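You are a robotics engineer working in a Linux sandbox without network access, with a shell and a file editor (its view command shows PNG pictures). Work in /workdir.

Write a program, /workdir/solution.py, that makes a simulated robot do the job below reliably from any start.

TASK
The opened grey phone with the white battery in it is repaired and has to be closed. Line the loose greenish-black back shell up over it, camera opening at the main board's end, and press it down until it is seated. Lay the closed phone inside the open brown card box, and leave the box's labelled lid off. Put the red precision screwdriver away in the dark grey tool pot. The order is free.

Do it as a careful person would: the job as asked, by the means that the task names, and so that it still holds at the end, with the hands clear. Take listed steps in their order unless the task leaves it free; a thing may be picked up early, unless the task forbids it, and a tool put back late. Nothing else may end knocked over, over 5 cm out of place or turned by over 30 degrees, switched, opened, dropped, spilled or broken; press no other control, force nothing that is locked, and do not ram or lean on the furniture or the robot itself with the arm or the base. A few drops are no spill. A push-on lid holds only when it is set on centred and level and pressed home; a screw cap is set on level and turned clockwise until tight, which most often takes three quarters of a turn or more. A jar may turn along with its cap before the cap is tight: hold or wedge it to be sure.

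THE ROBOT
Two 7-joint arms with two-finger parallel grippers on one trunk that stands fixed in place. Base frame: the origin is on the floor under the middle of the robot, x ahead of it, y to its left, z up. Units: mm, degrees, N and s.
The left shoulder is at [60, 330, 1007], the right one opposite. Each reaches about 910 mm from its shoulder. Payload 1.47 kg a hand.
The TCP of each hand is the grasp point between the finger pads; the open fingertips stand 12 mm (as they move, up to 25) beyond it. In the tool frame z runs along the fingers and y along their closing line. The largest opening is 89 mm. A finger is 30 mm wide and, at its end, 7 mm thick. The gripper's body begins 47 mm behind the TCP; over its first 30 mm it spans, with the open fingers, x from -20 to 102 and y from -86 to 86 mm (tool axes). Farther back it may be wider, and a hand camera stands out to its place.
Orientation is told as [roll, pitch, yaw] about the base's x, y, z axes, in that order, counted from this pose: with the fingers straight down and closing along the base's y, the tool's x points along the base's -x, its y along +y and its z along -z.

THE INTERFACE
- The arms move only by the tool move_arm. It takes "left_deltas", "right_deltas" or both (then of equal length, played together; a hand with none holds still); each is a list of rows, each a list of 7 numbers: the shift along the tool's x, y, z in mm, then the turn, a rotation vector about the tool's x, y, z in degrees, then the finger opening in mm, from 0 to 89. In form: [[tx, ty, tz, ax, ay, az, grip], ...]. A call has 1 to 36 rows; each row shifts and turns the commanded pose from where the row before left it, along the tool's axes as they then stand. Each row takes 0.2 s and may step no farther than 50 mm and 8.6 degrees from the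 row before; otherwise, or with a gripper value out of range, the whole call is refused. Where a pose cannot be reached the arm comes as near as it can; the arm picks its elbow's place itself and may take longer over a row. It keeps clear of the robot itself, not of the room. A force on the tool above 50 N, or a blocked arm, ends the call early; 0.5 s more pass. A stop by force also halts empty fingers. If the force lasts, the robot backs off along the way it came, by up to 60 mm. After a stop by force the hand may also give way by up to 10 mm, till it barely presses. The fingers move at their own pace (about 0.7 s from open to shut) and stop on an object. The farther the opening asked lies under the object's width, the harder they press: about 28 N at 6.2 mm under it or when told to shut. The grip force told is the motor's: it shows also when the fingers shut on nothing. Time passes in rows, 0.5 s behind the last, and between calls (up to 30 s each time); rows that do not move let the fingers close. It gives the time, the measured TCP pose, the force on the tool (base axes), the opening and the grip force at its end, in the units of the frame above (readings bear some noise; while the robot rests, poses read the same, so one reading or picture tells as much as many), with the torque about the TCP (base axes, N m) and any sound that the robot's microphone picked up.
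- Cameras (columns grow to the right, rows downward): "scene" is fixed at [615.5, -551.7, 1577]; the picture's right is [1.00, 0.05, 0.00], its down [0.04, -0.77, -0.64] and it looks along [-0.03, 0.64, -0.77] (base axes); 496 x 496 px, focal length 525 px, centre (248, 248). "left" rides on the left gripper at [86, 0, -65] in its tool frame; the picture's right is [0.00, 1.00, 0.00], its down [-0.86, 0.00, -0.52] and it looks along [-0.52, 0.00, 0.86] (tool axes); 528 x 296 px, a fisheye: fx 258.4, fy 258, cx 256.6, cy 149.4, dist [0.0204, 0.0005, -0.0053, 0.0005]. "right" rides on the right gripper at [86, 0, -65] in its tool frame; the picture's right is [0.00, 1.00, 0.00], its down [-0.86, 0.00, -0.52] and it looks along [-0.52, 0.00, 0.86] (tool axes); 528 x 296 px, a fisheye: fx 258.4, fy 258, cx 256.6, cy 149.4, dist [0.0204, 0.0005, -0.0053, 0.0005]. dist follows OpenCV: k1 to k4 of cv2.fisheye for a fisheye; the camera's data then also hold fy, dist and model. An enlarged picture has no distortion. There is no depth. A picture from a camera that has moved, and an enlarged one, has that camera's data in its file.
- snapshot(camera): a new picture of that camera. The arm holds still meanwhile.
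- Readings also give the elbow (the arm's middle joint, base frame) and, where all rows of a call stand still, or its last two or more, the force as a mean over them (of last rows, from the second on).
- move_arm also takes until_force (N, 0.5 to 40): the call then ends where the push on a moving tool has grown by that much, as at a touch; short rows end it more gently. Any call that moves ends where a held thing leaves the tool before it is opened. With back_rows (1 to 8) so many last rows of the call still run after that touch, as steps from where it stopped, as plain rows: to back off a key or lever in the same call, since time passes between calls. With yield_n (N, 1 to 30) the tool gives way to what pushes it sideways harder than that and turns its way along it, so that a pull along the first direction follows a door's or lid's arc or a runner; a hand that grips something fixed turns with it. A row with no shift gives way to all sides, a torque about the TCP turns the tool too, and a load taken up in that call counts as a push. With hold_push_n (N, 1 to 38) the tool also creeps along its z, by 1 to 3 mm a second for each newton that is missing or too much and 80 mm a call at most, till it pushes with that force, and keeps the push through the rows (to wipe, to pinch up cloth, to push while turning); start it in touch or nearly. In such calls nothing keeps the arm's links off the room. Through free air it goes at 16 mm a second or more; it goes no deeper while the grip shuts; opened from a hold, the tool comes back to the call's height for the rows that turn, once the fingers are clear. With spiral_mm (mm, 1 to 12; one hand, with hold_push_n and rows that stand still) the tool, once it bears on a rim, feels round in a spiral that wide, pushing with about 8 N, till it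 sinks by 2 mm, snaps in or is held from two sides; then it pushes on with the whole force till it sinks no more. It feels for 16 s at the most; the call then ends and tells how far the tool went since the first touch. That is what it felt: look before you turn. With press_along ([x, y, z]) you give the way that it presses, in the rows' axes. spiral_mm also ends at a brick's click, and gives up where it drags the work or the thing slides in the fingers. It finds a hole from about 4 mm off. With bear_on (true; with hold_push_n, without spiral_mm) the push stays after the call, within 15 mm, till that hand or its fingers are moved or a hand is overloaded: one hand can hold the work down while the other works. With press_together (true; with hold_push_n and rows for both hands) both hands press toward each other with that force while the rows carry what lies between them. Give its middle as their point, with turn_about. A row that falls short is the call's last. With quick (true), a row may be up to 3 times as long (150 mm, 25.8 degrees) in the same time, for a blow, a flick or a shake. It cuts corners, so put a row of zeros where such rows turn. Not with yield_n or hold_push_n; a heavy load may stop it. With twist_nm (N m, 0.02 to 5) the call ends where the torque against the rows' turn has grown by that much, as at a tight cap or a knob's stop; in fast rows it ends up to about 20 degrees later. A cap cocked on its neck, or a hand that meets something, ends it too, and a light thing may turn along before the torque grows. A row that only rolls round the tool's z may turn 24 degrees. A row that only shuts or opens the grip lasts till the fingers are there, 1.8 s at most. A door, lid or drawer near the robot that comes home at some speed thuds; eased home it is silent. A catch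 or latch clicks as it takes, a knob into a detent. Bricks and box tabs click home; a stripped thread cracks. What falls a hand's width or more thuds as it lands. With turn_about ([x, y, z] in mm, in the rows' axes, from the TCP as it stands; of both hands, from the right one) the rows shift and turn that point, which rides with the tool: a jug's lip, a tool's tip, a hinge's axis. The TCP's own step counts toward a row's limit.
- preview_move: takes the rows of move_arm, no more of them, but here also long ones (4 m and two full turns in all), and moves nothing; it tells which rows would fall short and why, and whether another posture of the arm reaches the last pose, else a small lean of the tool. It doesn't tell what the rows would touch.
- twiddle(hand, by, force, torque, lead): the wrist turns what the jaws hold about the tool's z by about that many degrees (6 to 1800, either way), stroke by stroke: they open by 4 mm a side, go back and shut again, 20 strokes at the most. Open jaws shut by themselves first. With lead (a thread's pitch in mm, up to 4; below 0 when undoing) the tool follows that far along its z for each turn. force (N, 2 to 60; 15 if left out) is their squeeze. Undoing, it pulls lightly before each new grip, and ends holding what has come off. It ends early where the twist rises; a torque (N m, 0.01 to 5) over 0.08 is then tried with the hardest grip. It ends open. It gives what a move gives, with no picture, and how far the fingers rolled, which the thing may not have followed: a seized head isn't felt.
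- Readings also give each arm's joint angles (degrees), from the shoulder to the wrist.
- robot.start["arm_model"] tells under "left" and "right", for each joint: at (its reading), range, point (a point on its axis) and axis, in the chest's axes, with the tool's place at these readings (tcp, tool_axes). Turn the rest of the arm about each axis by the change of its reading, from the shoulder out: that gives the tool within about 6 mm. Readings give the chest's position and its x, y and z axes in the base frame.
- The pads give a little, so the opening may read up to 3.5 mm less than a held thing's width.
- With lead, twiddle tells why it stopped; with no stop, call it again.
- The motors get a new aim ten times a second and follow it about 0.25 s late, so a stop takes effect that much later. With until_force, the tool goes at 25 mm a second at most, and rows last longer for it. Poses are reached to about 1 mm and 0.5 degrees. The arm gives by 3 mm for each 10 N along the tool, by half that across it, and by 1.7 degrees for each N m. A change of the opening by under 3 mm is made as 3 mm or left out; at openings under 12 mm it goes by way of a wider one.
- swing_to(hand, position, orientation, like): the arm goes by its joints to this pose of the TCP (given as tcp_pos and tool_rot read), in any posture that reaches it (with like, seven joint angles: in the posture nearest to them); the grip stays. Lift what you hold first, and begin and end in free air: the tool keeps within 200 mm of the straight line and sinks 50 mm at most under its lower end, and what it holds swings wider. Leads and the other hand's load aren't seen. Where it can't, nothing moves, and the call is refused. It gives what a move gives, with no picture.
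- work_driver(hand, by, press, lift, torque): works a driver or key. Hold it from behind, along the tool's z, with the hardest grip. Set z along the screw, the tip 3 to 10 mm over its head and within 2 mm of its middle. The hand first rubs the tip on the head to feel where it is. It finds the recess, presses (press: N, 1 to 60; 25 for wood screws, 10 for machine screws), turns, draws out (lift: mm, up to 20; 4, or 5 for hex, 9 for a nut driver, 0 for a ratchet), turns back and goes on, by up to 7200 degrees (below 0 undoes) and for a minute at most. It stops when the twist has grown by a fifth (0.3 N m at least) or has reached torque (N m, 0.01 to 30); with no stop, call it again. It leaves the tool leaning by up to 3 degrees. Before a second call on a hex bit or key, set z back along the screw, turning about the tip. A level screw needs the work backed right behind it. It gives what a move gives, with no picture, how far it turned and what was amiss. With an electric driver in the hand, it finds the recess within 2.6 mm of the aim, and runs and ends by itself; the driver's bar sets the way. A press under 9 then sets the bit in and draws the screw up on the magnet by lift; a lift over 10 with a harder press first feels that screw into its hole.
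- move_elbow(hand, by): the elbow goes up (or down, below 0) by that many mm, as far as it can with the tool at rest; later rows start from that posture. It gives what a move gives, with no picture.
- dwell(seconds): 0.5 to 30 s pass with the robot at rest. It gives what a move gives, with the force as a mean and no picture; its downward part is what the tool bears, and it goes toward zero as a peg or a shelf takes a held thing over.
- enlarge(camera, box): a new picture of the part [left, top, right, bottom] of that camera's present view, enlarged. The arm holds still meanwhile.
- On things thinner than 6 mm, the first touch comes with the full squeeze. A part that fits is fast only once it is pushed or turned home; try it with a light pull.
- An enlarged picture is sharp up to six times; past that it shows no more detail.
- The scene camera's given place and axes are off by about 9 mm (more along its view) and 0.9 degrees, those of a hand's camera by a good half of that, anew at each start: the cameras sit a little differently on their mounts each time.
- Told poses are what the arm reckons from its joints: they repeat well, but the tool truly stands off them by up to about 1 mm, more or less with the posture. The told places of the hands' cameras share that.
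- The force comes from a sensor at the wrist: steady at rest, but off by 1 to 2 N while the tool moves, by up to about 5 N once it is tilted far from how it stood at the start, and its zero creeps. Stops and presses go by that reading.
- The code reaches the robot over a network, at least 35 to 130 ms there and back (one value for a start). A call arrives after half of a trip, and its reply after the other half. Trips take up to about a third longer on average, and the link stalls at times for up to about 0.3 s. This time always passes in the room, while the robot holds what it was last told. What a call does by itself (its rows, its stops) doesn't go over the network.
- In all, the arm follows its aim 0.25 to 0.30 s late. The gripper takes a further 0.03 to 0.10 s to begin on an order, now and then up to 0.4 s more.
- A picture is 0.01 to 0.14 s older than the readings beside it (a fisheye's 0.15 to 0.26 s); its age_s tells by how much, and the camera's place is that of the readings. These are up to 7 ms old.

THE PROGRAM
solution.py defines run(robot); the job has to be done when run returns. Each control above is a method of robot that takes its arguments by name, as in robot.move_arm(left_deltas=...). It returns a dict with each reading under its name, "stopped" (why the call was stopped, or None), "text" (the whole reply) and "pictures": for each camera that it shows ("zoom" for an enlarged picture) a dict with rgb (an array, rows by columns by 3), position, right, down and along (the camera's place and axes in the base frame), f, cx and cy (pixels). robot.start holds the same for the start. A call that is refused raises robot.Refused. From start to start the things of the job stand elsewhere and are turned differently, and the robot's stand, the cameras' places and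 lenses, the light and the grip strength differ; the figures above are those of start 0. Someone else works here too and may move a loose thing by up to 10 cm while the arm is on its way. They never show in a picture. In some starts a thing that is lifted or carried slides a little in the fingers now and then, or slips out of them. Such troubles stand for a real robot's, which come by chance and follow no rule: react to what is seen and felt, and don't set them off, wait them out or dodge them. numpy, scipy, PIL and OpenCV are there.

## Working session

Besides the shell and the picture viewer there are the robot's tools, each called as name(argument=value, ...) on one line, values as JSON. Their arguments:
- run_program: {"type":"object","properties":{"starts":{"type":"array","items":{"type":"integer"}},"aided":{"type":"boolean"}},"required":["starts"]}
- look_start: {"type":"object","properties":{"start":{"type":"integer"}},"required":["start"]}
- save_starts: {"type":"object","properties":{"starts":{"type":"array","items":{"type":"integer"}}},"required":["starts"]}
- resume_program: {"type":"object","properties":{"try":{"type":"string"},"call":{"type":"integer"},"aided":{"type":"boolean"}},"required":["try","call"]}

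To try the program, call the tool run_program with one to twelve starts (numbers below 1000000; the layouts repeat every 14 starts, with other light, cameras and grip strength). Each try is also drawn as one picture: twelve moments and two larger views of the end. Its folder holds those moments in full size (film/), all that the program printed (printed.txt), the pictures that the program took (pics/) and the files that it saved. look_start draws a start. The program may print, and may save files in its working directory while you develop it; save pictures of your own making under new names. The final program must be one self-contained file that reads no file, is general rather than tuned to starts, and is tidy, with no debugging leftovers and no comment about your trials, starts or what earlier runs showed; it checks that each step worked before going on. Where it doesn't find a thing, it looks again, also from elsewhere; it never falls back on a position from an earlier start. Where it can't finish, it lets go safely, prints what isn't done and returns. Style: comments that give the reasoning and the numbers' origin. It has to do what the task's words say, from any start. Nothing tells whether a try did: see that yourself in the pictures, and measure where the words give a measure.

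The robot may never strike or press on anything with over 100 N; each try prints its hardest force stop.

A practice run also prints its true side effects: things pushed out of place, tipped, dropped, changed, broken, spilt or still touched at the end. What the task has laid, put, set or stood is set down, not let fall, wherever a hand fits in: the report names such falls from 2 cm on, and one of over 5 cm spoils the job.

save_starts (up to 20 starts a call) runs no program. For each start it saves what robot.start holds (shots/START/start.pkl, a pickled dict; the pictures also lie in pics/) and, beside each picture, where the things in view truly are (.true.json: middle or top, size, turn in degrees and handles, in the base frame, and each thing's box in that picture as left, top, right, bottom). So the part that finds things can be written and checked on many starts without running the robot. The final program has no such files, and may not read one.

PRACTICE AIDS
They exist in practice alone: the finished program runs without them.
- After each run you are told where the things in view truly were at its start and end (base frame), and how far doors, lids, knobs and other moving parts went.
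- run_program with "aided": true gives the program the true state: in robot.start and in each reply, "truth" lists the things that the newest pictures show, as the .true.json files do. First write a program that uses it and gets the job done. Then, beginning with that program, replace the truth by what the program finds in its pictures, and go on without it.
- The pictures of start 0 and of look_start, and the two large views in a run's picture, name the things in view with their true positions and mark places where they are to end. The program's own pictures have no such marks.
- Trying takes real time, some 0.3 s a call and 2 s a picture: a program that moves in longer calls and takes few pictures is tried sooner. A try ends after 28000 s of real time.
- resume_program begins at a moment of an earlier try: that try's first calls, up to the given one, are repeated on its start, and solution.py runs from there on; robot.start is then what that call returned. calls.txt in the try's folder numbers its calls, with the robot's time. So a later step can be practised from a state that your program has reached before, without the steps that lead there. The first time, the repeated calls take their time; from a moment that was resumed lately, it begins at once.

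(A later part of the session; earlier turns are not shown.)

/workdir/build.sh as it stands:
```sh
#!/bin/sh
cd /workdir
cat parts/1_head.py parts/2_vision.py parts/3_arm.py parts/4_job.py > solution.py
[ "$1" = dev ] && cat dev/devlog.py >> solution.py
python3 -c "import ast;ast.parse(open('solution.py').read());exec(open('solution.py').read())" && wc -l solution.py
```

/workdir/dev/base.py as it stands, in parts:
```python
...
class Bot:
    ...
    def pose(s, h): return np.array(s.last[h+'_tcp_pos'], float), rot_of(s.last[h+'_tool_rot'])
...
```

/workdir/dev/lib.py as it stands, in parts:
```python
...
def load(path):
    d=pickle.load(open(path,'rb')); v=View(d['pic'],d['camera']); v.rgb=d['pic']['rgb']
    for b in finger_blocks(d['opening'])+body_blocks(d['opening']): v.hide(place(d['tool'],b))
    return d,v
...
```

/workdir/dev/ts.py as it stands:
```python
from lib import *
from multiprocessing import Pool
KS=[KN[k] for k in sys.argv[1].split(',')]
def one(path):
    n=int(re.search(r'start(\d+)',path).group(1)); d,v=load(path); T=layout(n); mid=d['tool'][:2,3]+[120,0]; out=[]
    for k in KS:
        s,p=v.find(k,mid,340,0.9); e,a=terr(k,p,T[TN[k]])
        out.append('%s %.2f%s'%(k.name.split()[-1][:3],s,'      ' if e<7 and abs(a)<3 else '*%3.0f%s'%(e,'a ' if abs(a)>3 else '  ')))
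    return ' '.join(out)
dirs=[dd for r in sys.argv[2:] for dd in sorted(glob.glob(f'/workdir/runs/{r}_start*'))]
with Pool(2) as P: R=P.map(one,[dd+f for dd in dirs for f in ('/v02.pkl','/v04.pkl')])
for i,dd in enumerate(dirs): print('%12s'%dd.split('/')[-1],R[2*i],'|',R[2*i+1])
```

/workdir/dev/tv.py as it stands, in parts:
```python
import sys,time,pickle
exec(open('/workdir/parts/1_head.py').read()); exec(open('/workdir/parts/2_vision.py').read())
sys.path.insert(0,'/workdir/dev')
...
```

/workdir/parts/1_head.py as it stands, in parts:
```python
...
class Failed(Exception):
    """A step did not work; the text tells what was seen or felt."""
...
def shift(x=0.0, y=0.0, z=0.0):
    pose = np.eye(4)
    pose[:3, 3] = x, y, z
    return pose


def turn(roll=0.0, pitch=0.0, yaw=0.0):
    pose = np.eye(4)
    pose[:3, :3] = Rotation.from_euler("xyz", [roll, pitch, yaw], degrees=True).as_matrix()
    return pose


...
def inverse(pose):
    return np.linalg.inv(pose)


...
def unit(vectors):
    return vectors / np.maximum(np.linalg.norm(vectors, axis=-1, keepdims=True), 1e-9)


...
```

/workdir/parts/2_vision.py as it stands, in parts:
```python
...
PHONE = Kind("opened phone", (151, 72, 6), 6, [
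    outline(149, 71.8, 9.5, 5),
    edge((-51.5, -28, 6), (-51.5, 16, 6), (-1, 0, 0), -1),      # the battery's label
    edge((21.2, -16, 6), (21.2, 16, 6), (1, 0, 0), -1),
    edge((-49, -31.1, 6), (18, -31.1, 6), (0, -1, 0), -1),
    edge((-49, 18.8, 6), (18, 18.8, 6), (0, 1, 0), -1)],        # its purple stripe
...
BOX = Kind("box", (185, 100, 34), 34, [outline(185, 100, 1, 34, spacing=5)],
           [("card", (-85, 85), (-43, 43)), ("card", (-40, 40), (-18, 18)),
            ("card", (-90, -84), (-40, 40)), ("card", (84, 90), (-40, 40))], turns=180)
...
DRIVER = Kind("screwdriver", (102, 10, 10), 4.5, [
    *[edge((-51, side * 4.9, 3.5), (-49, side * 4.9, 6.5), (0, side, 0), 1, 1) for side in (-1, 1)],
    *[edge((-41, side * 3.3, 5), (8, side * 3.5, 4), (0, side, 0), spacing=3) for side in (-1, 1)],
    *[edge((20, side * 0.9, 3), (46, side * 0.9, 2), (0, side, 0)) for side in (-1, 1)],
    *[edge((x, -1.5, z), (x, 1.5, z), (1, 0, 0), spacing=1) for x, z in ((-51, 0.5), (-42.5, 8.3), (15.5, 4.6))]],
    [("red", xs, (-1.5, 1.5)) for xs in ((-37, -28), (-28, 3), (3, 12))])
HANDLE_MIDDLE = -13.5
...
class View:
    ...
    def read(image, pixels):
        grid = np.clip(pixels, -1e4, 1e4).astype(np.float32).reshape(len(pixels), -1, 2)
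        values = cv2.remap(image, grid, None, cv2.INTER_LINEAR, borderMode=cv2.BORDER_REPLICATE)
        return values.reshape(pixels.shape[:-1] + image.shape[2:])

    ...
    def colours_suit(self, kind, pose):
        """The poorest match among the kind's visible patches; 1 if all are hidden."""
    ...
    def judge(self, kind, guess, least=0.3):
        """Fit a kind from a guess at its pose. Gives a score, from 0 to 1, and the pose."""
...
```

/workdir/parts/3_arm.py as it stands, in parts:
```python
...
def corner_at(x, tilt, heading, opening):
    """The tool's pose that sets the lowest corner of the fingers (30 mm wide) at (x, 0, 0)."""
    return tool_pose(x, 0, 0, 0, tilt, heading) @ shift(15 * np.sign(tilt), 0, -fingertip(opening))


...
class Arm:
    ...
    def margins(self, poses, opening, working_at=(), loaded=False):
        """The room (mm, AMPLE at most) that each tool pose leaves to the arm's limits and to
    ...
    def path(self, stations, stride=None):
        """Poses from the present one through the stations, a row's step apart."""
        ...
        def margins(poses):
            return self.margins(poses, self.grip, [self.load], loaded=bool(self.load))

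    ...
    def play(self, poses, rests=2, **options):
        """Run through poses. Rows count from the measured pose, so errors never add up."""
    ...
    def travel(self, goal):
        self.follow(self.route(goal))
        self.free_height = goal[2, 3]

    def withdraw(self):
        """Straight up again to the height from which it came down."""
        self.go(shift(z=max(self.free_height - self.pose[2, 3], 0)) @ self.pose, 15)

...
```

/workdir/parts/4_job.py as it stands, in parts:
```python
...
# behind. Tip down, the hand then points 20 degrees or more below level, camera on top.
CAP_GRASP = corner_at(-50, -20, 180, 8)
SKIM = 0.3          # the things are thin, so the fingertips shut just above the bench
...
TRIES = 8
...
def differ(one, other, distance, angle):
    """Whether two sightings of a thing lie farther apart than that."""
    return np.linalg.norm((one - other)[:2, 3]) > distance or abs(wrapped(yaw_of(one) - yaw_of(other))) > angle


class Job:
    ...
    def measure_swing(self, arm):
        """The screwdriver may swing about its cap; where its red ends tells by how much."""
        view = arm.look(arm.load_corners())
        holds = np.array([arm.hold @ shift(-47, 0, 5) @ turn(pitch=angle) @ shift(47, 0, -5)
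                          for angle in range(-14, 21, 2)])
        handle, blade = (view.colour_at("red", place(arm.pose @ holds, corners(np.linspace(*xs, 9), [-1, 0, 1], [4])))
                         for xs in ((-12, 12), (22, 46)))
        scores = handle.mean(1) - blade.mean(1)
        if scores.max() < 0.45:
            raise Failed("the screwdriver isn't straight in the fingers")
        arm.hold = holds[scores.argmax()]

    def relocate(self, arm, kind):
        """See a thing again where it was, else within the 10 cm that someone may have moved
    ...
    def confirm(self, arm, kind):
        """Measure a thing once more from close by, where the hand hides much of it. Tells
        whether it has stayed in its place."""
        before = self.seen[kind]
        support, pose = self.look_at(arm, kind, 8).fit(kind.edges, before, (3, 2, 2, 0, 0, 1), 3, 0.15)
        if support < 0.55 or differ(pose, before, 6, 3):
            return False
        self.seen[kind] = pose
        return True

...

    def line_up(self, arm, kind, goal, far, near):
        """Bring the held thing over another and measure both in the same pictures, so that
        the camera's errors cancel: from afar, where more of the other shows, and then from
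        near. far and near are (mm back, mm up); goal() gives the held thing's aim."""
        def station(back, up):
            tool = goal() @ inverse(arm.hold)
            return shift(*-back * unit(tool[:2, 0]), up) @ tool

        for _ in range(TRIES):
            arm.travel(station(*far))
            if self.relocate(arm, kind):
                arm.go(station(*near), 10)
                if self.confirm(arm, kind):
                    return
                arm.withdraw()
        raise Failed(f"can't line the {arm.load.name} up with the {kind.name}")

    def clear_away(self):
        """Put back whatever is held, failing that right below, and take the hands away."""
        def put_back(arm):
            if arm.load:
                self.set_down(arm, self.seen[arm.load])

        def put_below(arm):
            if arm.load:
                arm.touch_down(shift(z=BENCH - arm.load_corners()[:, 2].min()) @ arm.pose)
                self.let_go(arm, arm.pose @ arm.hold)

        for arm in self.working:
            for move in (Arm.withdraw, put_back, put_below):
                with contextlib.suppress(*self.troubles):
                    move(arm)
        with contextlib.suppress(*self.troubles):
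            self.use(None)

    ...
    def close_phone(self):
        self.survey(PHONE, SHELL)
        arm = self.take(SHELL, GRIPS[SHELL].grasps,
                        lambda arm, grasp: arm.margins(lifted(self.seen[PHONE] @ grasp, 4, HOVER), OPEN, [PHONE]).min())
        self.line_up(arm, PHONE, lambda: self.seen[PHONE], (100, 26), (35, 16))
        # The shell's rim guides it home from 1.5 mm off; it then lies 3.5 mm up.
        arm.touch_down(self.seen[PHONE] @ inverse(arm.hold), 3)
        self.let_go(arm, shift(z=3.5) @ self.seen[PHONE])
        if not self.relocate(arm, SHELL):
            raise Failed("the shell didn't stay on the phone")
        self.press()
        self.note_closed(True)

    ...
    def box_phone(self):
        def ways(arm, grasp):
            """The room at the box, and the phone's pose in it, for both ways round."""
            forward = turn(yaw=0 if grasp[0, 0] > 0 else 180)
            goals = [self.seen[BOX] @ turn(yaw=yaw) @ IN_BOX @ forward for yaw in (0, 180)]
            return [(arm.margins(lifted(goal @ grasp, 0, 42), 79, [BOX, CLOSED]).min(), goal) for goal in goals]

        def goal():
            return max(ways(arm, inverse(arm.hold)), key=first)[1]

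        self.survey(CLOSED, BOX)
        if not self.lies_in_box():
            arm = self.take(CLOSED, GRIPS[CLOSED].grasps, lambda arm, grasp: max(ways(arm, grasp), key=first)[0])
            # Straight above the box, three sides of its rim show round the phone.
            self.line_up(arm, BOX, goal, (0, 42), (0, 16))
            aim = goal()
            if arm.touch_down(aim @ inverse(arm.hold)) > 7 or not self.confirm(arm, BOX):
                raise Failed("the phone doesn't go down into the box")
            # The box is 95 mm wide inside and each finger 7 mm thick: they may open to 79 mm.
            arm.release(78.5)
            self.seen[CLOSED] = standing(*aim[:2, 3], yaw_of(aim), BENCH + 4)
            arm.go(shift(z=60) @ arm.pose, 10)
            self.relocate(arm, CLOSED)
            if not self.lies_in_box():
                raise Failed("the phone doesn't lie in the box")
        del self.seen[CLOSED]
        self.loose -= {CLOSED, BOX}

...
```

```bash
cd /workdir && sed -n 288,300p parts/4_job.py && python3 - <<'E'
p='parts/4_job.py'; s=open(p).read()
a=s.index('    def line_up('); b=s.index('    def clear_away(')
s=s[:a]+'''    def line_up(self, arm, kind, goal, high, short):
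        """Bring the held thing over another and measure both in the same pictures, so that
        the camera's errors cancel: from 100 mm behind or beside it and that high up, where
        most of the other shows, then from 16 mm up and that far short. goal() gives the
        held thing's aim."""
        def station(back, aside, up):
            tool = goal() @ inverse(arm.hold)
            return shift(*aside * unit(tool[:2, 1]) - back * unit(tool[:2, 0]), up) @ tool

        for _ in range(TRIES):
            # Of the stations with room, the nearest one lies on the way.
            stations = np.array([station(100, 0, high), station(0, 100, high), station(0, -100, high)])
            rooms = np.minimum(arm.margins(stations, arm.grip, [arm.load], loaded=True), 3)
            ways = np.linalg.norm(stations[:, :3, 3] - arm.pose[:3, 3], axis=1)
            arm.travel(stations[np.argmax(100 * rooms - ways)])
            if self.relocate(arm, kind):
                arm.travel(station(short, 0, high))
                touched = arm.play(arm.path([station(short, 0, 16)], 4), until_force=3)["stopped"]
                if not touched and self.confirm(arm, kind):
                    return
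                arm.withdraw()
        raise Failed(f"can't line the {arm.load.name} up with the {kind.name}")

'''+s[b:]
s=s.replace("self.line_up(arm, PHONE, lambda: self.seen[PHONE], (100, 26), (35, 16))","self.line_up(arm, PHONE, lambda: self.seen[PHONE], 26, 35)")
s=s.replace('''            # Straight above the box, three sides of its rim show round the phone.
            self.line_up(arm, BOX, goal, (0, 42), (0, 16))''','''            self.line_up(arm, BOX, goal, 42, 0)''')
s=s.replace("CAP_GRASP = corner_at(-50, -20, 180, 8)","CAP_GRASP = corner_at(-52.5, -20, 180, 8)")
s=s.replace("shift(-47, 0, 5) @ turn(pitch=angle) @ shift(47, 0, -5)","shift(-50, 0, 5) @ turn(pitch=angle) @ shift(50, 0, -5)")
s=s.replace("        if support < 0.55 or differ(pose, before, 6, 3):","        # Seen along its length, only the screwdriver's sides can be relied on: half the score.\n        if support < (0.35 if kind is DRIVER else 0.55) or differ(pose, before, 6, 3):")
open(p,'w').write(s)
p='parts/2_vision.py'; s=open(p).read()
s=s.replace('''    [("red", xs, (-1.5, 1.5)) for xs in ((-37, -28), (-28, 3), (3, 12))])''','''    [("black", (-50, -45), (-1.5, 1.5)), *[("red", xs, (-1.5, 1.5)) for xs in ((-37, -28), (-28, 3), (3, 12))]])''')
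open(p,'w').write(s)
E
cd dev; OMP_NUM_THREADS=1 python3 ts.py screwdriver 012 017 | awk '{printf "%s ;", $0; if(NR%2==0) print ""}'; cat > td5.py <<'E'
from td2 import *
for nm,how,cap,v,seen,t in items:
    if how=='judge':
        s,p=v.judge(DRIVER,seen); print('%.2f/%.2f(%.0f)'%(s,v.colours_suit(DRIVER,p),np.linalg.norm(p[:2,3]-t['centre'][:2])),end=' ')
E
OMP_NUM_THREADS=1 python3 td5.py
```

```text
            if self.relocate(arm, kind):
                arm.go(station(*near), 10)
                if self.confirm(arm, kind):
                    return
                arm.withdraw()
        raise Failed(f"can't line the {arm.load.name} up with the {kind.name}")

    def clear_away(self):
        """Put back whatever is held, failing that right below, and take the hands away."""
        def put_back(arm):
            if arm.load:
                self.set_down(arm, self.seen[arm.load])

  012_start1 scr 0.81       | scr 0.76       ; 012_start10 scr 0.86       | scr 0.80       ;
 012_start11 scr 0.84       | scr 0.84*  7   ; 012_start12 scr 0.88       | scr 0.78       ;
 012_start13 scr 0.84       | scr 0.83       ;  012_start2 scr 0.79       | scr 0.87       ;
  012_start3 scr 0.77       | scr 0.81       ;  012_start4 scr 0.84       | scr 0.91       ;
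  012_start5 scr 0.84       | scr 0.85       ;  012_start6 scr 0.83       | scr 0.80       ;
  012_start7 scr 0.89       | scr 0.91       ;  012_start9 scr 0.78       | scr 0.86       ;
 017_start14 scr 0.84       | scr 0.80       ; 017_start15 scr 0.76       | scr 0.87       ;
 017_start16 scr 0.84       | scr 0.88       ; 017_start19 scr 0.81       | scr 0.83       ;
 017_start20 scr 0.81       | scr 0.83       ; 017_start21 scr 0.87       | scr 0.89       ;
 017_start22 scr 0.79       | scr 0.82       ; 017_start23 scr 0.84       | scr 0.80       ;
 017_start24 scr 0.85*  8   | scr 0.82       ; 017_start26 scr 0.85       | scr 0.78       ;
  017_start3 scr 0.82       | scr 0.80       ;  017_start4 scr 0.89       | scr 0.83       ;
0.83/0.51(1) 0.54/0.67(4) 0.85/0.75(1) 0.78/0.95(2) 0.67/0.40(2) 0.51/0.67(3) 0.57/0.74(1) 0.01/0.00(30) 0.70/0.85(1) 0.74/0.80(0) 0.74/0.90(1) 0.79/0.88(1) 0.76/0.96(1) 0.72/0.96(1) 0.78/0.90(1) 0.84/0.72(1) 0.82/0.95(1) 0.82/0.70(1) 0.56/0.71(2) 0.83/0.72(2) 0.83/0.96(0) 0.01/0.00(40) 0.91/0.67(0) 0.85/0.94(1) 0.76/0.96(1) 
```

```bash
cd /workdir && ./build.sh dev
```

```text
1256 solution.py
```

run_program(starts=[27,28,29,30,31,32,33,34,35,36,37,38], aided=true)

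```text
start 27: the program ran to its end; ended at 199 s after 100 calls; force stops 0; side effects: none; picture: runs/018_start27/film.png
truly, at the start (base frame, mm): opened grey phone middle [765.0, -79.0, 753.0], turned -90.0 degrees; brown card job box top [484.0, 141.0, 752.0], turned -94.0 degrees; red precision screwdriver middle [594.0, -121.0, 754.0], turned 0.0 degrees; grey tool pot middle [767.0, 216.0, 790.0], turned -171.0 degrees; brown card job box middle [484.0, 141.0, 767.0], turned -94.0 degrees; blue bottle cap middle [788.0, 329.0, 1061.0], turned -50.0 degrees; brown card job box lid middle [580.0, 450.0, 758.0], turned -90.0 degrees; black back shell middle [640.0, -220.0, 754.0], turned -90.0 degrees; large water bottle middle [788.0, 329.0, 907.0], turned -50.0 degrees
truly, at the end (base frame, mm): opened grey phone middle [483.0, 144.0, 757.0], turned -5.0 degrees; brown card job box top [484.0, 141.0, 752.0], turned -94.0 degrees; red precision screwdriver middle [750.0, 207.0, 802.0], turned 90.0 degrees; grey tool pot middle [767.0, 216.0, 790.0], turned -171.0 degrees; brown card job box lid middle [580.0, 450.0, 758.0], turned -90.0 degrees; blue bottle cap middle [788.0, 329.0, 1061.0], turned -50.0 degrees; large water bottle middle [788.0, 329.0, 907.0], turned -50.0 degrees
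truly, parts that move: grey phone power key slides from 0 (shut) to 1 (open) mm: -0 at the start, -0 to -0 on the way, -0 at the end; black phone power key slides from 0 (shut) to 1 (open) mm: -0 at the start, -0 to -0 on the way, -0 at the end; clear swing hood turns from 0 (shut) to 72 (open) degrees: -0 at the start, -0 to -0 on the way, -0 at the end; watch bracelet end turns from 0 (shut) to 100 (open) degrees: -0 at the start, -0 to -0 on the way, -0 at the end
Done: close the phone. Done: lay the closed phone in the box. Done: put the screwdriver in the pot. | 29 pics 410 s real

start 28: the program ran to its end; ended at 218 s after 108 calls; force stops 0; side effects: none; picture: runs/018_start28/film.png
truly, at the start (base frame, mm): opened grey phone middle [765.0, -129.0, 753.0], turned -90.0 degrees; brown card job box top [511.0, 153.0, 752.0], turned 84.0 degrees; red precision screwdriver middle [594.0, -171.0, 754.0], turned 0.0 degrees; grey tool pot middle [874.0, 151.0, 790.0], turned 39.0 degrees; brown card job box middle [511.0, 153.0, 767.0], turned 84.0 degrees; blue bottle cap middle [788.0, 279.0, 1061.0], turned -50.0 degrees
truly, at the end (base frame, mm): opened grey phone middle [514.0, 153.0, 757.0], turned -6.0 degrees; brown card job box top [513.0, 152.0, 752.0], turned 84.0 degrees; red precision screwdriver middle [876.0, 149.0, 796.0], turned 93.0 degrees; grey tool pot middle [875.0, 151.0, 790.0], turned 39.0 degrees; brown card job box lid middle [580.0, 400.0, 758.0], turned -90.0 degrees; blue bottle cap middle [788.0, 279.0, 1061.0], turned -50.0 degrees; black main board middle [519.0, 202.0, 759.0], turned -6.0 degrees
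truly, parts that move: grey phone power key slides from 0 (shut) to 1 (open) mm: -0 at the start, -0 to -0 on the way, -0 at the end; black phone power key slides from 0 (shut) to 1 (open) mm: -0 at the start, -0 to -0 on the way, -0 at the end; clear swing hood turns from 0 (shut) to 72 (open) degrees: -0 at the start, -0 to -0 on the way, -0 at the end; watch bracelet end turns from 0 (shut) to 100 (open) degrees: -0 at the start, -0 to -0 on the way, -0 at the end
Done: close the phone. Done: lay the closed phone in the box. Done: put the screwdriver in the pot. | 26 pics 428 s real

start 29: the program ran to its end; ended at 213 s after 107 calls; force stops 0; side effects: none; picture: runs/018_start29/film.png
truly, at the start (base frame, mm): opened grey phone middle [815.0, -29.0, 753.0], turned -90.0 degrees; brown card job box top [671.0, 194.0, 752.0], turned 76.0 degrees; red precision screwdriver middle [644.0, -71.0, 754.0], turned 0.0 degrees; grey tool pot middle [845.0, 226.0, 790.0], turned -53.0 degrees; brown card job box middle [671.0, 194.0, 767.0], turned 76.0 degrees
truly, at the end (base frame, mm): opened grey phone middle [669.0, 192.0, 757.0], turned -15.0 degrees; brown card job box top [670.0, 193.0, 752.0], turned 76.0 degrees; red precision screwdriver middle [846.0, 234.0, 796.0], turned -117.0 degrees; grey tool pot middle [845.0, 226.0, 790.0], turned -53.0 degrees; brown card job box lid middle [630.0, 500.0, 758.0], turned -90.0 degrees; blue bottle cap middle [838.0, 379.0, 1061.0], turned -50.0 degrees
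truly, parts that move: grey phone power key slides from 0 (shut) to 1 (open) mm: -0 at the start, -0 to -0 on the way, -0 at the end; blue phone power key slides from 0 (shut) to 1 (open) mm: -0 at the start, -0 to -0 on the way, -0 at the end; black phone power key slides from 0 (shut) to 1 (open) mm: -0 at the start, -0 to -0 on the way, -0 at the end; clear swing hood turns from 0 (shut) to 72 (open) degrees: -0 at the start, -0 to -0 on the way, -0 at the end
Done: close the phone. Done: lay the closed phone in the box. Done: put the screwdriver in the pot. | 26 pics 411 s real

start 30: the program ran to its end; ended at 286 s after 138 calls; force stops 0; side effects: none; picture: runs/018_start30/film.png
truly, at the start (base frame, mm): opened grey phone middle [815.0, -79.0, 753.0], turned -90.0 degrees; brown card job box top [534.0, -79.0, 752.0], turned -81.0 degrees; red precision screwdriver middle [644.0, -121.0, 754.0], turned 0.0 degrees; grey tool pot middle [853.0, 157.0, 790.0], turned -126.0 degrees; brown card job box middle [534.0, -79.0, 767.0], turned -81.0 degrees
truly, at the end (base frame, mm): opened grey phone middle [534.0, -78.0, 757.0], turned 9.0 degrees; brown card job box top [535.0, -80.0, 752.0], turned -81.0 degrees; red precision screwdriver middle [857.0, 152.0, 796.0], turned 98.0 degrees; grey tool pot middle [857.0, 156.0, 790.0], turned -127.0 degrees; brown card job box lid middle [630.0, 450.0, 758.0], turned -90.0 degrees; blue bottle cap middle [838.0, 329.0, 1061.0], turned -50.0 degrees
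truly, parts that move: grey phone power key slides from 0 (shut) to 1 (open) mm: -0 at the start, -0 to -0 on the way, -0 at the end; black phone power key slides from 0 (shut) to 1 (open) mm: -0 at the start, -0 to -0 on the way, -0 at the end; clear swing hood turns from 0 (shut) to 72 (open) degrees: -0 at the start, -0 to -0 on the way, -0 at the end; watch bracelet end turns from 0 (shut) to 100 (open) degrees: -0 at the start, -0 to -0 on the way, -0 at the end
Done: close the phone. Done: lay the closed phone in the box. Trouble (put the screwdriver in the pot): the screwdriver has left the fingers. Done: put the screwdriver in the pot. | 31 pics 525 s real

start 31: the program ran to its end; ended at 217 s after 108 calls; force stops 0; side effects: none; picture: runs/018_start31/film.png
truly, at the start (base frame, mm): opened grey phone middle [765.0, -79.0, 753.0], turned -90.0 degrees; brown card job box top [609.0, 73.0, 752.0], turned -136.0 degrees; red precision screwdriver middle [594.0, -121.0, 754.0], turned 0.0 degrees; grey tool pot middle [869.0, 178.0, 790.0], turned 83.0 degrees; brown card job box middle [609.0, 73.0, 767.0], turned -136.0 degrees; blue bottle cap middle [788.0, 329.0, 1061.0], turned -50.0 degrees; large water bottle middle [788.0, 329.0, 907.0], turned -50.0 degrees; brown card job box lid middle [580.0, 450.0, 758.0], turned -90.0 degrees
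truly, at the end (base frame, mm): opened grey phone middle [608.0, 73.0, 757.0], turned -45.0 degrees; brown card job box top [608.0, 73.0, 752.0], turned -136.0 degrees; red precision screwdriver middle [867.0, 171.0, 796.0], turned -67.0 degrees; grey tool pot middle [870.0, 178.0, 790.0], turned 83.0 degrees; brown card job box lid middle [580.0, 450.0, 758.0], turned -90.0 degrees; blue bottle cap middle [788.0, 329.0, 1061.0], turned -50.0 degrees; large water bottle middle [788.0, 329.0, 907.0], turned -50.0 degrees
truly, parts that move: grey phone power key slides from 0 (shut) to 1 (open) mm: -0 at the start, -0 to -0 on the way, -0 at the end; black phone power key slides from 0 (shut) to 1 (open) mm: -0 at the start, -0 to -0 on the way, -0 at the end; clear swing hood turns from 0 (shut) to 72 (open) degrees: -0 at the start, -0 to -0 on the way, -0 at the end; watch bracelet end turns from 0 (shut) to 100 (open) degrees: -0 at the start, -0 to -0 on the way, -0 at the end
Done: close the phone. Done: lay the closed phone in the box. Done: put the screwdriver in the pot. | 28 pics 426 s real

start 32: the program ran to its end; ended at 190 s after 94 calls; force stops 0; side effects: none; picture: runs/018_start32/film.png
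truly, at the start (base frame, mm): opened grey phone middle [765.0, -129.0, 753.0], turned -90.0 degrees; brown card job box top [514.0, 94.0, 752.0], turned 84.0 degrees; red precision screwdriver middle [594.0, -171.0, 754.0], turned 0.0 degrees; grey tool pot middle [762.0, 96.0, 790.0], turned 156.0 degrees; brown card job box middle [514.0, 94.0, 767.0], turned 84.0 degrees
truly, at the end (base frame, mm): opened grey phone middle [514.0, 96.0, 757.0], turned -6.0 degrees; brown card job box top [513.0, 94.0, 752.0], turned 84.0 degrees; red precision screwdriver middle [767.0, 90.0, 796.0], turned -112.0 degrees; grey tool pot middle [762.0, 96.0, 790.0], turned 156.0 degrees; brown card job box lid middle [580.0, 400.0, 758.0], turned -90.0 degrees; blue bottle cap middle [788.0, 279.0, 1061.0], turned -50.0 degrees
truly, parts that move: grey phone power key slides from 0 (shut) to 1 (open) mm: -0 at the start, -0 to -0 on the way, -0 at the end; black phone power key slides from 0 (shut) to 1 (open) mm: -0 at the start, -0 to -0 on the way, -0 at the end; clear swing hood turns from 0 (shut) to 72 (open) degrees: -0 at the start, -0 to -0 on the way, -0 at the end; watch bracelet end turns from 0 (shut) to 100 (open) degrees: -0 at the start, -0 to -0 on the way, -0 at the end
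Done: close the phone. Done: lay the closed phone in the box. Done: put the screwdriver in the pot. | 24 pics 373 s real

start 33: the program ran to its end; ended at 184 s after 91 calls; force stops 0; side effects: none; picture: runs/018_start33/film.png
truly, at the start (base frame, mm): opened grey phone middle [765.0, -79.0, 753.0], turned -90.0 degrees; brown card job box top [565.0, 93.0, 752.0], turned -61.0 degrees; red precision screwdriver middle [594.0, -121.0, 754.0], turned 0.0 degrees; grey tool pot middle [753.0, 131.0, 790.0], turned 176.0 degrees; brown card job box middle [565.0, 93.0, 767.0], turned -61.0 degrees; black back shell middle [640.0, -220.0, 754.0], turned -90.0 degrees
truly, at the end (base frame, mm): opened grey phone middle [563.0, 99.0, 757.0], turned 29.0 degrees; brown card job box top [566.0, 93.0, 752.0], turned -61.0 degrees; red precision screwdriver middle [757.0, 131.0, 796.0], turned 120.0 degrees; grey tool pot middle [754.0, 132.0, 790.0], turned 176.0 degrees; brown card job box lid middle [580.0, 450.0, 758.0], turned -90.0 degrees; large water bottle middle [788.0, 329.0, 907.0], turned -50.0 degrees
truly, parts that move: grey phone power key slides from 0 (shut) to 1 (open) mm: -0 at the start, -0 to -0 on the way, -0 at the end; blue phone power key slides from 0 (shut) to 1 (open) mm: -0 at the start, -0 to -0 on the way, -0 at the end; black phone power key slides from 0 (shut) to 1 (open) mm: -0 at the start, -0 to -0 on the way, -0 at the end; clear swing hood turns from 0 (shut) to 72 (open) degrees: -0 at the start, -0 to -0 on the way, -0 at the end
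Done: close the phone. Done: lay the closed phone in the box. Done: put the screwdriver in the pot. | 23 pics 377 s real

start 34: the program ran to its end; ended at 258 s after 139 calls; force stops 1, the hardest at 50 N; side effects: none; picture: runs/018_start34/film.png
truly, at the start (base frame, mm): opened grey phone middle [765.0, -79.0, 753.0], turned -90.0 degrees; brown card job box top [515.0, 224.0, 752.0], turned 173.0 degrees; red precision screwdriver middle [594.0, -121.0, 754.0], turned 0.0 degrees; grey tool pot middle [784.0, 199.0, 790.0], turned -19.0 degrees; brown card job box middle [515.0, 224.0, 767.0], turned 173.0 degrees; blue bottle cap middle [788.0, 329.0, 1061.0], turned -50.0 degrees; large water bottle middle [788.0, 329.0, 907.0], turned -50.0 degrees; brown card job box lid middle [580.0, 450.0, 758.0], turned -90.0 degrees
truly, at the end (base frame, mm): opened grey phone middle [517.0, 224.0, 757.0], turned -96.0 degrees; brown card job box top [514.0, 225.0, 752.0], turned 173.0 degrees; red precision screwdriver middle [783.0, 193.0, 796.0], turned -42.0 degrees; grey tool pot middle [783.0, 199.0, 790.0], turned -19.0 degrees; brown card job box lid middle [580.0, 450.0, 758.0], turned -90.0 degrees; blue bottle cap middle [788.0, 329.0, 1061.0], turned -50.0 degrees; loudspeaker module middle [451.0, 211.0, 758.0], turned -96.0 degrees; black back shell middle [517.0, 224.0, 759.0], turned -96.0 degrees; brown card job box middle [514.0, 225.0, 767.0], turned 173.0 degrees; large water bottle middle [788.0, 329.0, 907.0], turned -50.0 degrees
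truly, parts that move: grey phone power key slides from 0 (shut) to 1 (open) mm: -0 at the start, -0 to -0 on the way, -0 at the end; black phone power key slides from 0 (shut) to 1 (open) mm: -0 at the start, -0 to -0 on the way, -0 at the end; clear swing hood turns from 0 (shut) to 72 (open) degrees: -0 at the start, -0 to -0 on the way, -0 at the end; watch bracelet end turns from 0 (shut) to 100 (open) degrees: -0 at the start, -0 to -0 on the way, -0 at the end
Trouble (close the phone): stopped in row 1 (right hand): the force on the tool passed its Done: close the phone. Done: lay the closed phone in the box. Done: put the screwdriver in the pot. | 30 pics 476 s real

start 35: the program ran to its end; ended at 192 s after 94 calls; force stops 0; side effects: none; picture: runs/018_start35/film.png
truly, at the start (base frame, mm): opened grey phone middle [765.0, -129.0, 753.0], turned -90.0 degrees; brown card job box top [555.0, 185.0, 752.0], turned -96.0 degrees; red precision screwdriver middle [594.0, -171.0, 754.0], turned 0.0 degrees; grey tool pot middle [822.0, 124.0, 790.0], turned 20.0 degrees; brown card job box middle [555.0, 185.0, 767.0], turned -96.0 degrees; black back shell middle [640.0, -270.0, 754.0], turned -90.0 degrees; blue bottle cap middle [788.0, 279.0, 1061.0], turned -50.0 degrees
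truly, at the end (base frame, mm): opened grey phone middle [556.0, 190.0, 757.0], turned -6.0 degrees; brown card job box top [556.0, 184.0, 752.0], turned -96.0 degrees; red precision screwdriver middle [826.0, 124.0, 796.0], turned 92.0 degrees; grey tool pot middle [823.0, 125.0, 790.0], turned 20.0 degrees; brown card job box lid middle [580.0, 400.0, 758.0], turned -90.0 degrees; blue bottle cap middle [788.0, 279.0, 1061.0], turned -50.0 degrees; black main board middle [562.0, 239.0, 759.0], turned -6.0 degrees
truly, parts that move: clear swing hood turns from 0 (shut) to 72 (open) degrees: -0 at the start, -0 to -0 on the way, -0 at the end; watch bracelet end turns from 0 (shut) to 100 (open) degrees: -0 at the start, -0 to -0 on the way, -0 at the end; grey phone power key slides from 0 (shut) to 1 (open) mm: -0 at the start, -0 to -0 on the way, -0 at the end; black phone power key slides from 0 (shut) to 1 (open) mm: -0 at the start, -0 to -0 on the way, -0 at the end
Done: close the phone. Done: lay the closed phone in the box. Done: put the screwdriver in the pot. | 24 pics 372 s real

start 36: the program ran to its end; ended at 527 s after 227 calls; force stops 0; side effects: none; picture: runs/018_start36/film.png
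truly, at the start (base frame, mm): opened grey phone middle [765.0, -79.0, 753.0], turned -90.0 degrees; brown card job box top [548.0, 266.0, 752.0], turned 1.0 degrees; red precision screwdriver middle [594.0, -121.0, 754.0], turned 0.0 degrees; grey tool pot middle [905.0, 324.0, 790.0], turned -13.0 degrees; brown card job box middle [548.0, 266.0, 767.0], turned 1.0 degrees; blue bottle cap middle [788.0, 329.0, 1061.0], turned -50.0 degrees; brown card job box lid middle [580.0, 450.0, 758.0], turned -90.0 degrees; large water bottle middle [788.0, 329.0, 907.0], turned -50.0 degrees
truly, at the end (base frame, mm): opened grey phone middle [765.0, -78.0, 753.0], turned -90.0 degrees; brown card job box top [548.0, 266.0, 752.0], turned 1.0 degrees; red precision screwdriver middle [912.0, 323.0, 796.0], turned -61.0 degrees; grey tool pot middle [906.0, 321.0, 790.0], turned -13.0 degrees; brown card job box lid middle [580.0, 450.0, 758.0], turned -90.0 degrees; blue bottle cap middle [788.0, 329.0, 1061.0], turned -50.0 degrees; brown card job box middle [548.0, 266.0, 767.0], turned 1.0 degrees; large water bottle middle [788.0, 329.0, 907.0], turned -50.0 degrees
truly, parts that move: grey phone power key slides from 0 (shut) to 1 (open) mm: -0 at the start, -0 to -0 on the way, -0 at the end; black phone power key slides from 0 (shut) to 1 (open) mm: -0 at the start, -0 to -0 on the way, -0 at the end; watch bracelet end turns from 0 (shut) to 100 (open) degrees: -0 at the start, -0 to -0 on the way, -0 at the end; clear swing hood turns from 0 (shut) to 72 (open) degrees: -0 at the start, -0 to -0 on the way, -0 at the end
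Trouble (close the phone): stopped in row 3 (right hand): the arm was blocked; the command Trouble (close the phone): the opened phone is no longer where it was seen. Trouble (close the phone): can't find the opened phone. Trouble (close the phone): can't find the opened phone. Trouble (close the phone): can't find the opened phone. Trouble (close the phone): can't find the opened phone. Trouble (close the phone): can't find the opened phone. Trouble (close the phone): can't find the opened phone. Done: put the screwdriver in the pot. Not done: close the phone. Not done: lay the closed phone in the box. | 61 pics 851 s real

start 37: the program ran to its end; ended at 332 s after 163 calls; force stops 0; side effects: none; picture: runs/018_start37/film.png
truly, at the start (base frame, mm): opened grey phone middle [815.0, -79.0, 753.0], turned -90.0 degrees; brown card job box top [685.0, 171.0, 752.0], turned 78.0 degrees; red precision screwdriver middle [644.0, -121.0, 754.0], turned 0.0 degrees; grey tool pot middle [918.0, 175.0, 790.0], turned -92.0 degrees
truly, at the end (base frame, mm): opened grey phone middle [686.0, 173.0, 757.0], turned -11.0 degrees; brown card job box top [684.0, 170.0, 752.0], turned 78.0 degrees; red precision screwdriver middle [917.0, 168.0, 796.0], turned 114.0 degrees; grey tool pot middle [919.0, 175.0, 790.0], turned -92.0 degrees; brown card job box lid middle [630.0, 450.0, 758.0], turned -90.0 degrees; blue bottle cap middle [838.0, 329.0, 1061.0], turned -50.0 degrees
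truly, parts that move: grey phone power key slides from 0 (shut) to 1 (open) mm: -0 at the start, -0 to -0 on the way, -0 at the end; black phone power key slides from 0 (shut) to 1 (open) mm: -0 at the start, -0 to -0 on the way, -0 at the end; clear swing hood turns from 0 (shut) to 72 (open) degrees: -0 at the start, -0 to -0 on the way, -0 at the end; watch bracelet end turns from 0 (shut) to 100 (open) degrees: -0 at the start, -0 to -0 on the way, -0 at the end
Done: close the phone. Trouble (lay the closed phone in the box): the closed phone has left the fingers. Trouble (lay the closed phone in the box): the closed phone has left the fingers. Done: lay the closed phone in the box. Trouble (put the screwdriver in the pot): the screwdriver has left the fingers. Done: put the screwdriver in the pot. | 39 pics 594 s real

start 38: the program ran to its end; ended at 241 s after 120 calls; force stops 0; side effects: none; picture: runs/018_start38/film.png
truly, at the start (base frame, mm): opened grey phone middle [765.0, -79.0, 753.0], turned -90.0 degrees; brown card job box top [635.0, 72.0, 752.0], turned 41.0 degrees; red precision screwdriver middle [594.0, -121.0, 754.0], turned 0.0 degrees; grey tool pot middle [903.0, 297.0, 790.0], turned 76.0 degrees; black back shell middle [640.0, -220.0, 754.0], turned -90.0 degrees; loudspeaker module middle [701.0, -99.0, 755.0], turned -90.0 degrees; brown card job box middle [635.0, 72.0, 767.0], turned 41.0 degrees
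truly, at the end (base frame, mm): opened grey phone middle [638.0, 74.0, 757.0], turned -49.0 degrees; brown card job box top [635.0, 71.0, 752.0], turned 42.0 degrees; red precision screwdriver middle [901.0, 297.0, 796.0], turned 105.0 degrees; grey tool pot middle [904.0, 295.0, 790.0], turned 77.0 degrees; brown card job box lid middle [580.0, 450.0, 758.0], turned -90.0 degrees; blue bottle cap middle [788.0, 329.0, 1061.0], turned -50.0 degrees; large water bottle middle [788.0, 329.0, 907.0], turned -50.0 degrees
truly, parts that move: grey phone power key slides from 0 (shut) to 1 (open) mm: -0 at the start, -0 to -0 on the way, -0 at the end; black phone power key slides from 0 (shut) to 1 (open) mm: -0 at the start, -0 to -0 on the way, -0 at the end; clear swing hood turns from 0 (shut) to 72 (open) degrees: -0 at the start, -0 to -0 on the way, -0 at the end; watch bracelet end turns from 0 (shut) to 100 (open) degrees: -0 at the start, -0 to -0 on the way, -0 at the end
Trouble (close the phone): the back shell has left the fingers. Done: close the phone. Done: lay the closed phone in the box. Done: put the screwdriver in the pot. | 28 pics 438 s real
```

```bash
cd /workdir; sed -n '/judge back shell/,/Done: close/p' runs/018_start34/log.txt | cut -c1-200 | head -60; echo ======; sed -n '/ judge opened/,/can.t find/p' runs/018_start36/log.txt | cut -c1-200 | head -60
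```

```text
44  v5 judge back shell 0.95 c0.84 ring 0.63/0.00 (641.8 -219.9 747.9 y0.1)  T[640, -220, 754] y-90.0 t0 z[750.0, 757.0]
52   #13 touch off [-0.   0.4 -2.2  0.2 -0.1  0.2] z 769.7 stopped
53  v6 fit back shell 0.96 (641.3 -220.1 748.0 y0.2)  T[640, -220, 754] y-90.0 t0 z[750.0, 757.0]
55   #16 grip 76.4 tips z 750.7 Fz -0.4
57  v7 hold 0.94 d [ 0.  -0.  -2.6] [ 0.3 -0.7  0.3] (641.0 -219.7 773.1 y0.2)  T[640, -220, 779] y-90.0 t0 z[775.0, 782.0]
59   weight 0.14
59 picked True
59  #19 travel r [ 765. -175.  801.   -0.   30.    0.] n 6 m 13 top 801
61  v8 hold 0.96 d [ 0.  -0.1  0.8] [0.  0.5 0.1] (767.2 -175.1 776.5 y0.6)  T[766, -175, 781] y-90.0 t1 z[777.0, 786.0]
61  v8 judge opened phone 0.78 c0.68 (766.4 -77.0 748.4 y0.3)  T[765, -79, 753] y-90.0 t0 z[750.0, 756.0]
61  #21 travel r [729. -77. 798.  -0.  31.   0.] n 5 m 15 top 800
65  v9 hold 0.94 d [-0.1  0.  -0.7] [-0.1 -0.5 -0.1] (731.4 -76.9 763.6 y0.4)  T[730, -77, 769] y-90.0 t1 z[765.0, 773.0]
65  v9 fit opened phone 0.74 (767.2 -77.6 748.5 y-0.1)  T[765, -79, 753] y-90.0 t0 z[750.0, 756.0]
70   #26 touch off [ 0.4  0.1  3.7 -0.3  0.   0.1] z 777.0 stopped
74  v10 judge back shell 0.92 c0.94 ring 0.71/0.00 (767.9 -78.0 751.4 y-0.6)  T[766, -78, 757] y-91.0 t2 z[751.0, 763.0]
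76   #30 grip 0.0 tips z 793.2 Fz -0.4
76  #30 travel r [775. -75. 813.  -0.  16.  20.] n 5 m 11 top 820
82   #33 touch off [ 0.4  0.2  0.6 -0.1  0.   0.2] z 788.6 stopped
102   #49 r at [776.1 -74.8 788.   -0.   17.9  19.7] F [-1.15 -0.85 28.9 ] w 0.0  
103   #50 r at [776.  -74.7 788.   -0.3  18.1  19.7] F [-1.7  -0.23 31.49] w 0.0  
104   #51 r at [775.7 -75.2 787.3  -0.3  17.9  19.6] F [-0.9 -0.5  1.1] w 0.0 STOP stopped in row 1 (right hand): the force on the tool passed its limit at 50 N (the readings are from after the stop);
Trouble (close the phone): stopped in row 1 (right hand): the force on the tool passed its limit at 50 N (the readings are from after the stop); the commanded pose is now the measured one.
107  #53 travel r [ 420. -440. 1110.   -0.   15.   -0.] n 15 m 15 top 1110
111 PICK back shell right
111  #54 travel r [747. -78. 818.  -0.  31.  -1.] n 15 m 15 top 1091
115  v11 judge back shell 0.84 c0.95 ring 0.76/0.00 (769.4 -77.8 752.1 y-0.7)  T[768, -78, 756] y-91.0 t0 z[752.0, 760.0]
123   #59 touch off [ 0.1 -0.1 -1.9  0.   0.2 -0.1] z 770.0 stopped
124  v12 fit back shell 0.97 (769.5 -77.8 750.7 y-0.6)  T[768, -78, 756] y-91.0 t0 z[752.0, 760.0]
126   #62 grip 76.4 tips z 751.2 Fz -0.6
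128  v13 hold 0.93 d [-0.1  0.1 -0.2] [ 0.1 -0.2  0.3] (769.8 -78.0 775.8 y-0.5)  T[768, -78, 781] y-91.0 t1 z[777.0, 785.0]
130   weight 0.18
130 picked True
130  #65 travel r [ 746. -178.  797.   -0.   31.   -0.] n 4 m 15 top 798
132  v14 hold 0.97 d [ 0.1 -0.1 -0. ] [ 0.2 -0.1  0. ] (766.8 -178.0 774.3 y0.1)  T[765, -178, 779] y-90.0 t1 z[775.0, 784.0]
132  v14 judge opened phone 0.88 c0.74 (764.4 -77.5 751.4 y-0.3)  T[764, -77, 753] y-91.0 t0 z[750.0, 756.0]
132  #67 travel r [708. -77. 800.  -0.  31.  -0.] n 5 m 15 top 800
135  v15 hold 0.90 d [ 0.2  0.1 -0.1] [-0.1  0.5 -0. ] (729.8 -77.1 767.2 y-0.4)  T[728, -77, 773] y-91.0 t1 z[768.0, 777.0]
135  v15 fit opened phone 0.80 (764.8 -76.6 751.0 y-0.4)  T[764, -77, 753] y-91.0 t0 z[750.0, 756.0]
141   #72 touch off [ 0.1 -0.2  0.9 -0.1  0.2  0.2] z 774.4 stopped
144  v16 judge back shell 0.83 c0.92 ring 0.74/0.00 (764.6 -76.5 753.3 y-0.6)  T[763, -77, 757] y-91.0 t0 z[754.0, 760.0]
147   #76 grip 0.0 tips z 790.3 Fz -0.6
147  #76 travel r [772. -74. 813.  -0.  16.  20.] n 5 m 13 top 818
153   #79 touch off [ 0.2  0.2  0.2 -0.3 -0.   0.5] z 788.2 stopped
170   #92 r at [772.4 -73.7 786.6  -0.2  17.2  20.1] F [-1.5  -0.42 23.59] w 0.0  snap
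Done: close the phone.
======
63  v8 judge opened phone 0.89 c0.66 (765.6 -80.0 752.0 y-0.2)  T[765, -79, 753] y-90.0 t0 z[750.0, 756.0]
63  #21 travel r [725. -80. 801.  -1.  31.   1.] n 5 m 15 top 801
67  v9 hold 0.94 d [-0.1 -0.1 -0.3] [-0.  -0.2 -0. ] (730.9 -80.4 767.1 y-0.2)  T[729, -79, 772] y-90.0 t1 z[767.0, 776.0]
67  v9 fit opened phone 0.72 (765.3 -78.7 751.6 y-0.0)  T[765, -79, 753] y-90.0 t0 z[750.0, 756.0]
72   #26 touch off [-0.8  0.5  3.3  0.4  0.2 -0. ] z 778.7 stopped
76  v10 judge back shell 0.74 c0.90 ring 0.65/0.00 (765.1 -77.9 754.3 y0.3)  T[763, -77, 759] y-90.0 t5 z[750.0, 769.0]
76  v11 find back shell 0.82 c0.92 ring 0.31/0.00 (764.8 -78.3 753.8 y0.1)  T[763, -77, 759] y-90.0 t5 z[750.0, 769.0]
79   #31 grip 0.0 tips z 794.7 Fz 1.3
79  #31 travel r [772. -76. 813.  -0.  16.  20.] n 5 m 13 top 821
85   #34 touch off [ 1.1  0.3  2.9  0.  -0.2  0.3] z 790.9 stopped
104   #49 r at [772.2 -74.7 790.4  -0.4  17.7  19.8] F [-2.15 -0.56 28.83] w 0.0  
106   #50 r at [772.2 -74.8 790.4  -0.3  17.9  19.8] F [-2.2   0.04 30.58] w 0.0  
107   #51 r at [772.1 -74.8 790.4  -0.3  18.1  19.8] F [-0.44  0.78 31.81] w 0.0  
109   #52 r at [772.5 -74.9 791.1  -0.4  17.9  19.7] F [-3.42 -0.98 34.72] w 0.0 STOP stopped in row 3 (right hand): the arm was blocked; the commanded pose is now the measured one 
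Trouble (close the phone): stopped in row 3 (right hand): the arm was blocked; the commanded pose is now the measured one.
112  #54 travel r [ 420. -440. 1110.   -0.   15.    0.] n 15 m 15 top 1110
116 PICK back shell right
116  #55 travel r [744. -78. 821.  -0.  31.   0.] n 15 m 15 top 1091
120  v12 judge back shell 0.72 c0.93 ring 0.70/0.00 (765.7 -76.6 754.5 y0.4)  T[764, -76, 759] y-90.0 t5 z[750.0, 769.0]
120  v13 find back shell 0.81 c0.93 ring 0.39/0.00 (765.4 -76.7 754.1 y0.1)  T[764, -76, 759] y-90.0 t5 z[750.0, 769.0]
128   #61 touch off [-0.1  1.  -1.8  0.   0.  -0.1] z 770.1 stopped
129  v14 fit back shell 0.75 (766.1 -77.1 754.4 y0.6)  T[764, -76, 759] y-90.0 t5 z[750.0, 769.0]
131   #64 grip 76.7 tips z 751.0 Fz 1.7
133  v15 hold 0.84 d [-0.4 -0.7  3.6] [-1.6 -2.2 -0.4] (765.5 -77.7 780.1 y0.1)  T[764, -77, 785] y-90.0 t5 z[776.0, 794.0]
135   weight 0.34
135 picked True
135  #67 travel r [745.  21. 797.   2.  29.  -1.] n 4 m 15 top 798
137  v16 hold 0.92 d [-0.1  0.1  0.1] [-1.2 -0.   0. ] (764.4 20.9 777.9 y-0.2)  T[763, 22, 783] y-90.0 t3 z[777.0, 789.0]
137  v16 judge opened phone 0.11 c0.13 (765.6 -79.2 748.9 y0.2)  T[765, -79, 753] y-90.0 t0 z[750.0, 756.0]
137  v17 hold 0.98 d [-0.1 -0.3 -0.2] [-0.4  0.1 -0.1] (764.3 20.6 777.8 y-0.4)  T[763, 22, 783] y-90.0 t3 z[777.0, 789.0]
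137  v17 find opened phone 0.08 c0.11 (765.9 -78.6 749.3 y0.3)  T[765, -79, 753] y-90.0 t0 z[750.0, 756.0]
Trouble (close the phone): the opened phone is no longer where it was seen.
139  #71 travel r [746. -78. 799.   4.  29.  -1.] n 4 m 15 top 799
145   #74 touch off [-0.4  0.2  1.2  0.   0.3  0.1] z 775.1 stopped
148  #76 travel r [ 420. -440. 1110.   -0.   15.    0.] n 15 m 15 top 1110
152  #77 travel l [ 560.  160. 1100.   -0.   31.    0.] n 8 m 15 top 1109
155  v18 find opened phone 0.01 c0.01 (417.1 266.6 751.2 y-89.6)  T[765, -78, 753] y-90.0 t0 z[750.0, 756.0]
155  #79 travel l [ 420.  440. 1110.   -0.   15.    0.] n 8 m 15 top 1110
160  #80 travel r [ 560. -160. 1100.   -0.   31.   -0.] n 8 m 15 top 1108
162  v19 find opened phone 0.01 c0.02 (767.9 -75.0 751.1 y178.3)  T[765, -78, 753] y-90.0 t0 z[750.0, 756.0]
162  #82 travel r [ 420. -440. 1110.   -0.   15.    0.] n 8 m 15 top 1110
167  #83 travel l [ 640.   40. 1100.   -0.   31.    0.] n 12 m 15 top 1110
170  v20 find opened phone 0.01 c0.00 (909.8 -237.5 749.7 y21.2)  T[765, -78, 753] y-90.0 t0 z[750.0, 756.0]
170  #85 travel l [ 420.  440. 1110.   -0.   15.    0.] n 12 m 15 top 1110
176  #86 travel r [ 640.  -40. 1100.   -0.   31.   -0.] n 12 m 15 top 1109
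180  v21 find opened phone 0.01 c0.01 (766.7 -76.0 752.0 y-1.2)  T[765, -78, 753] y-90.0 t0 z[750.0, 756.0]
180  #88 travel r [ 420. -440. 1110.   -0.   15.    0.] n 12 m 15 top 1110
185  #89 travel l [ 500.  300. 1100.   -0.   31.    0.] n 5 m 15 top 1108
187  v22 find opened phone 0.01 c0.00 (399.9 407.2 750.0 y89.9)  T[765, -78, 753] y-90.0 t0 z[750.0, 756.0]
187  #91 travel l [ 420.  440. 1110.   -0.   15.    0.] n 5 m 15 top 1110
191  #92 travel r [ 500. -300. 1100.   -0.   31.    0.] n 5 m 15 top 1108
194  v23 find opened phone 0.01 c0.02 (768.8 -72.8 751.4 y178.6)  T[765, -78, 753] y-90.0 t0 z[750.0, 756.0]
Trouble (close the phone): can't find the opened phone.
```

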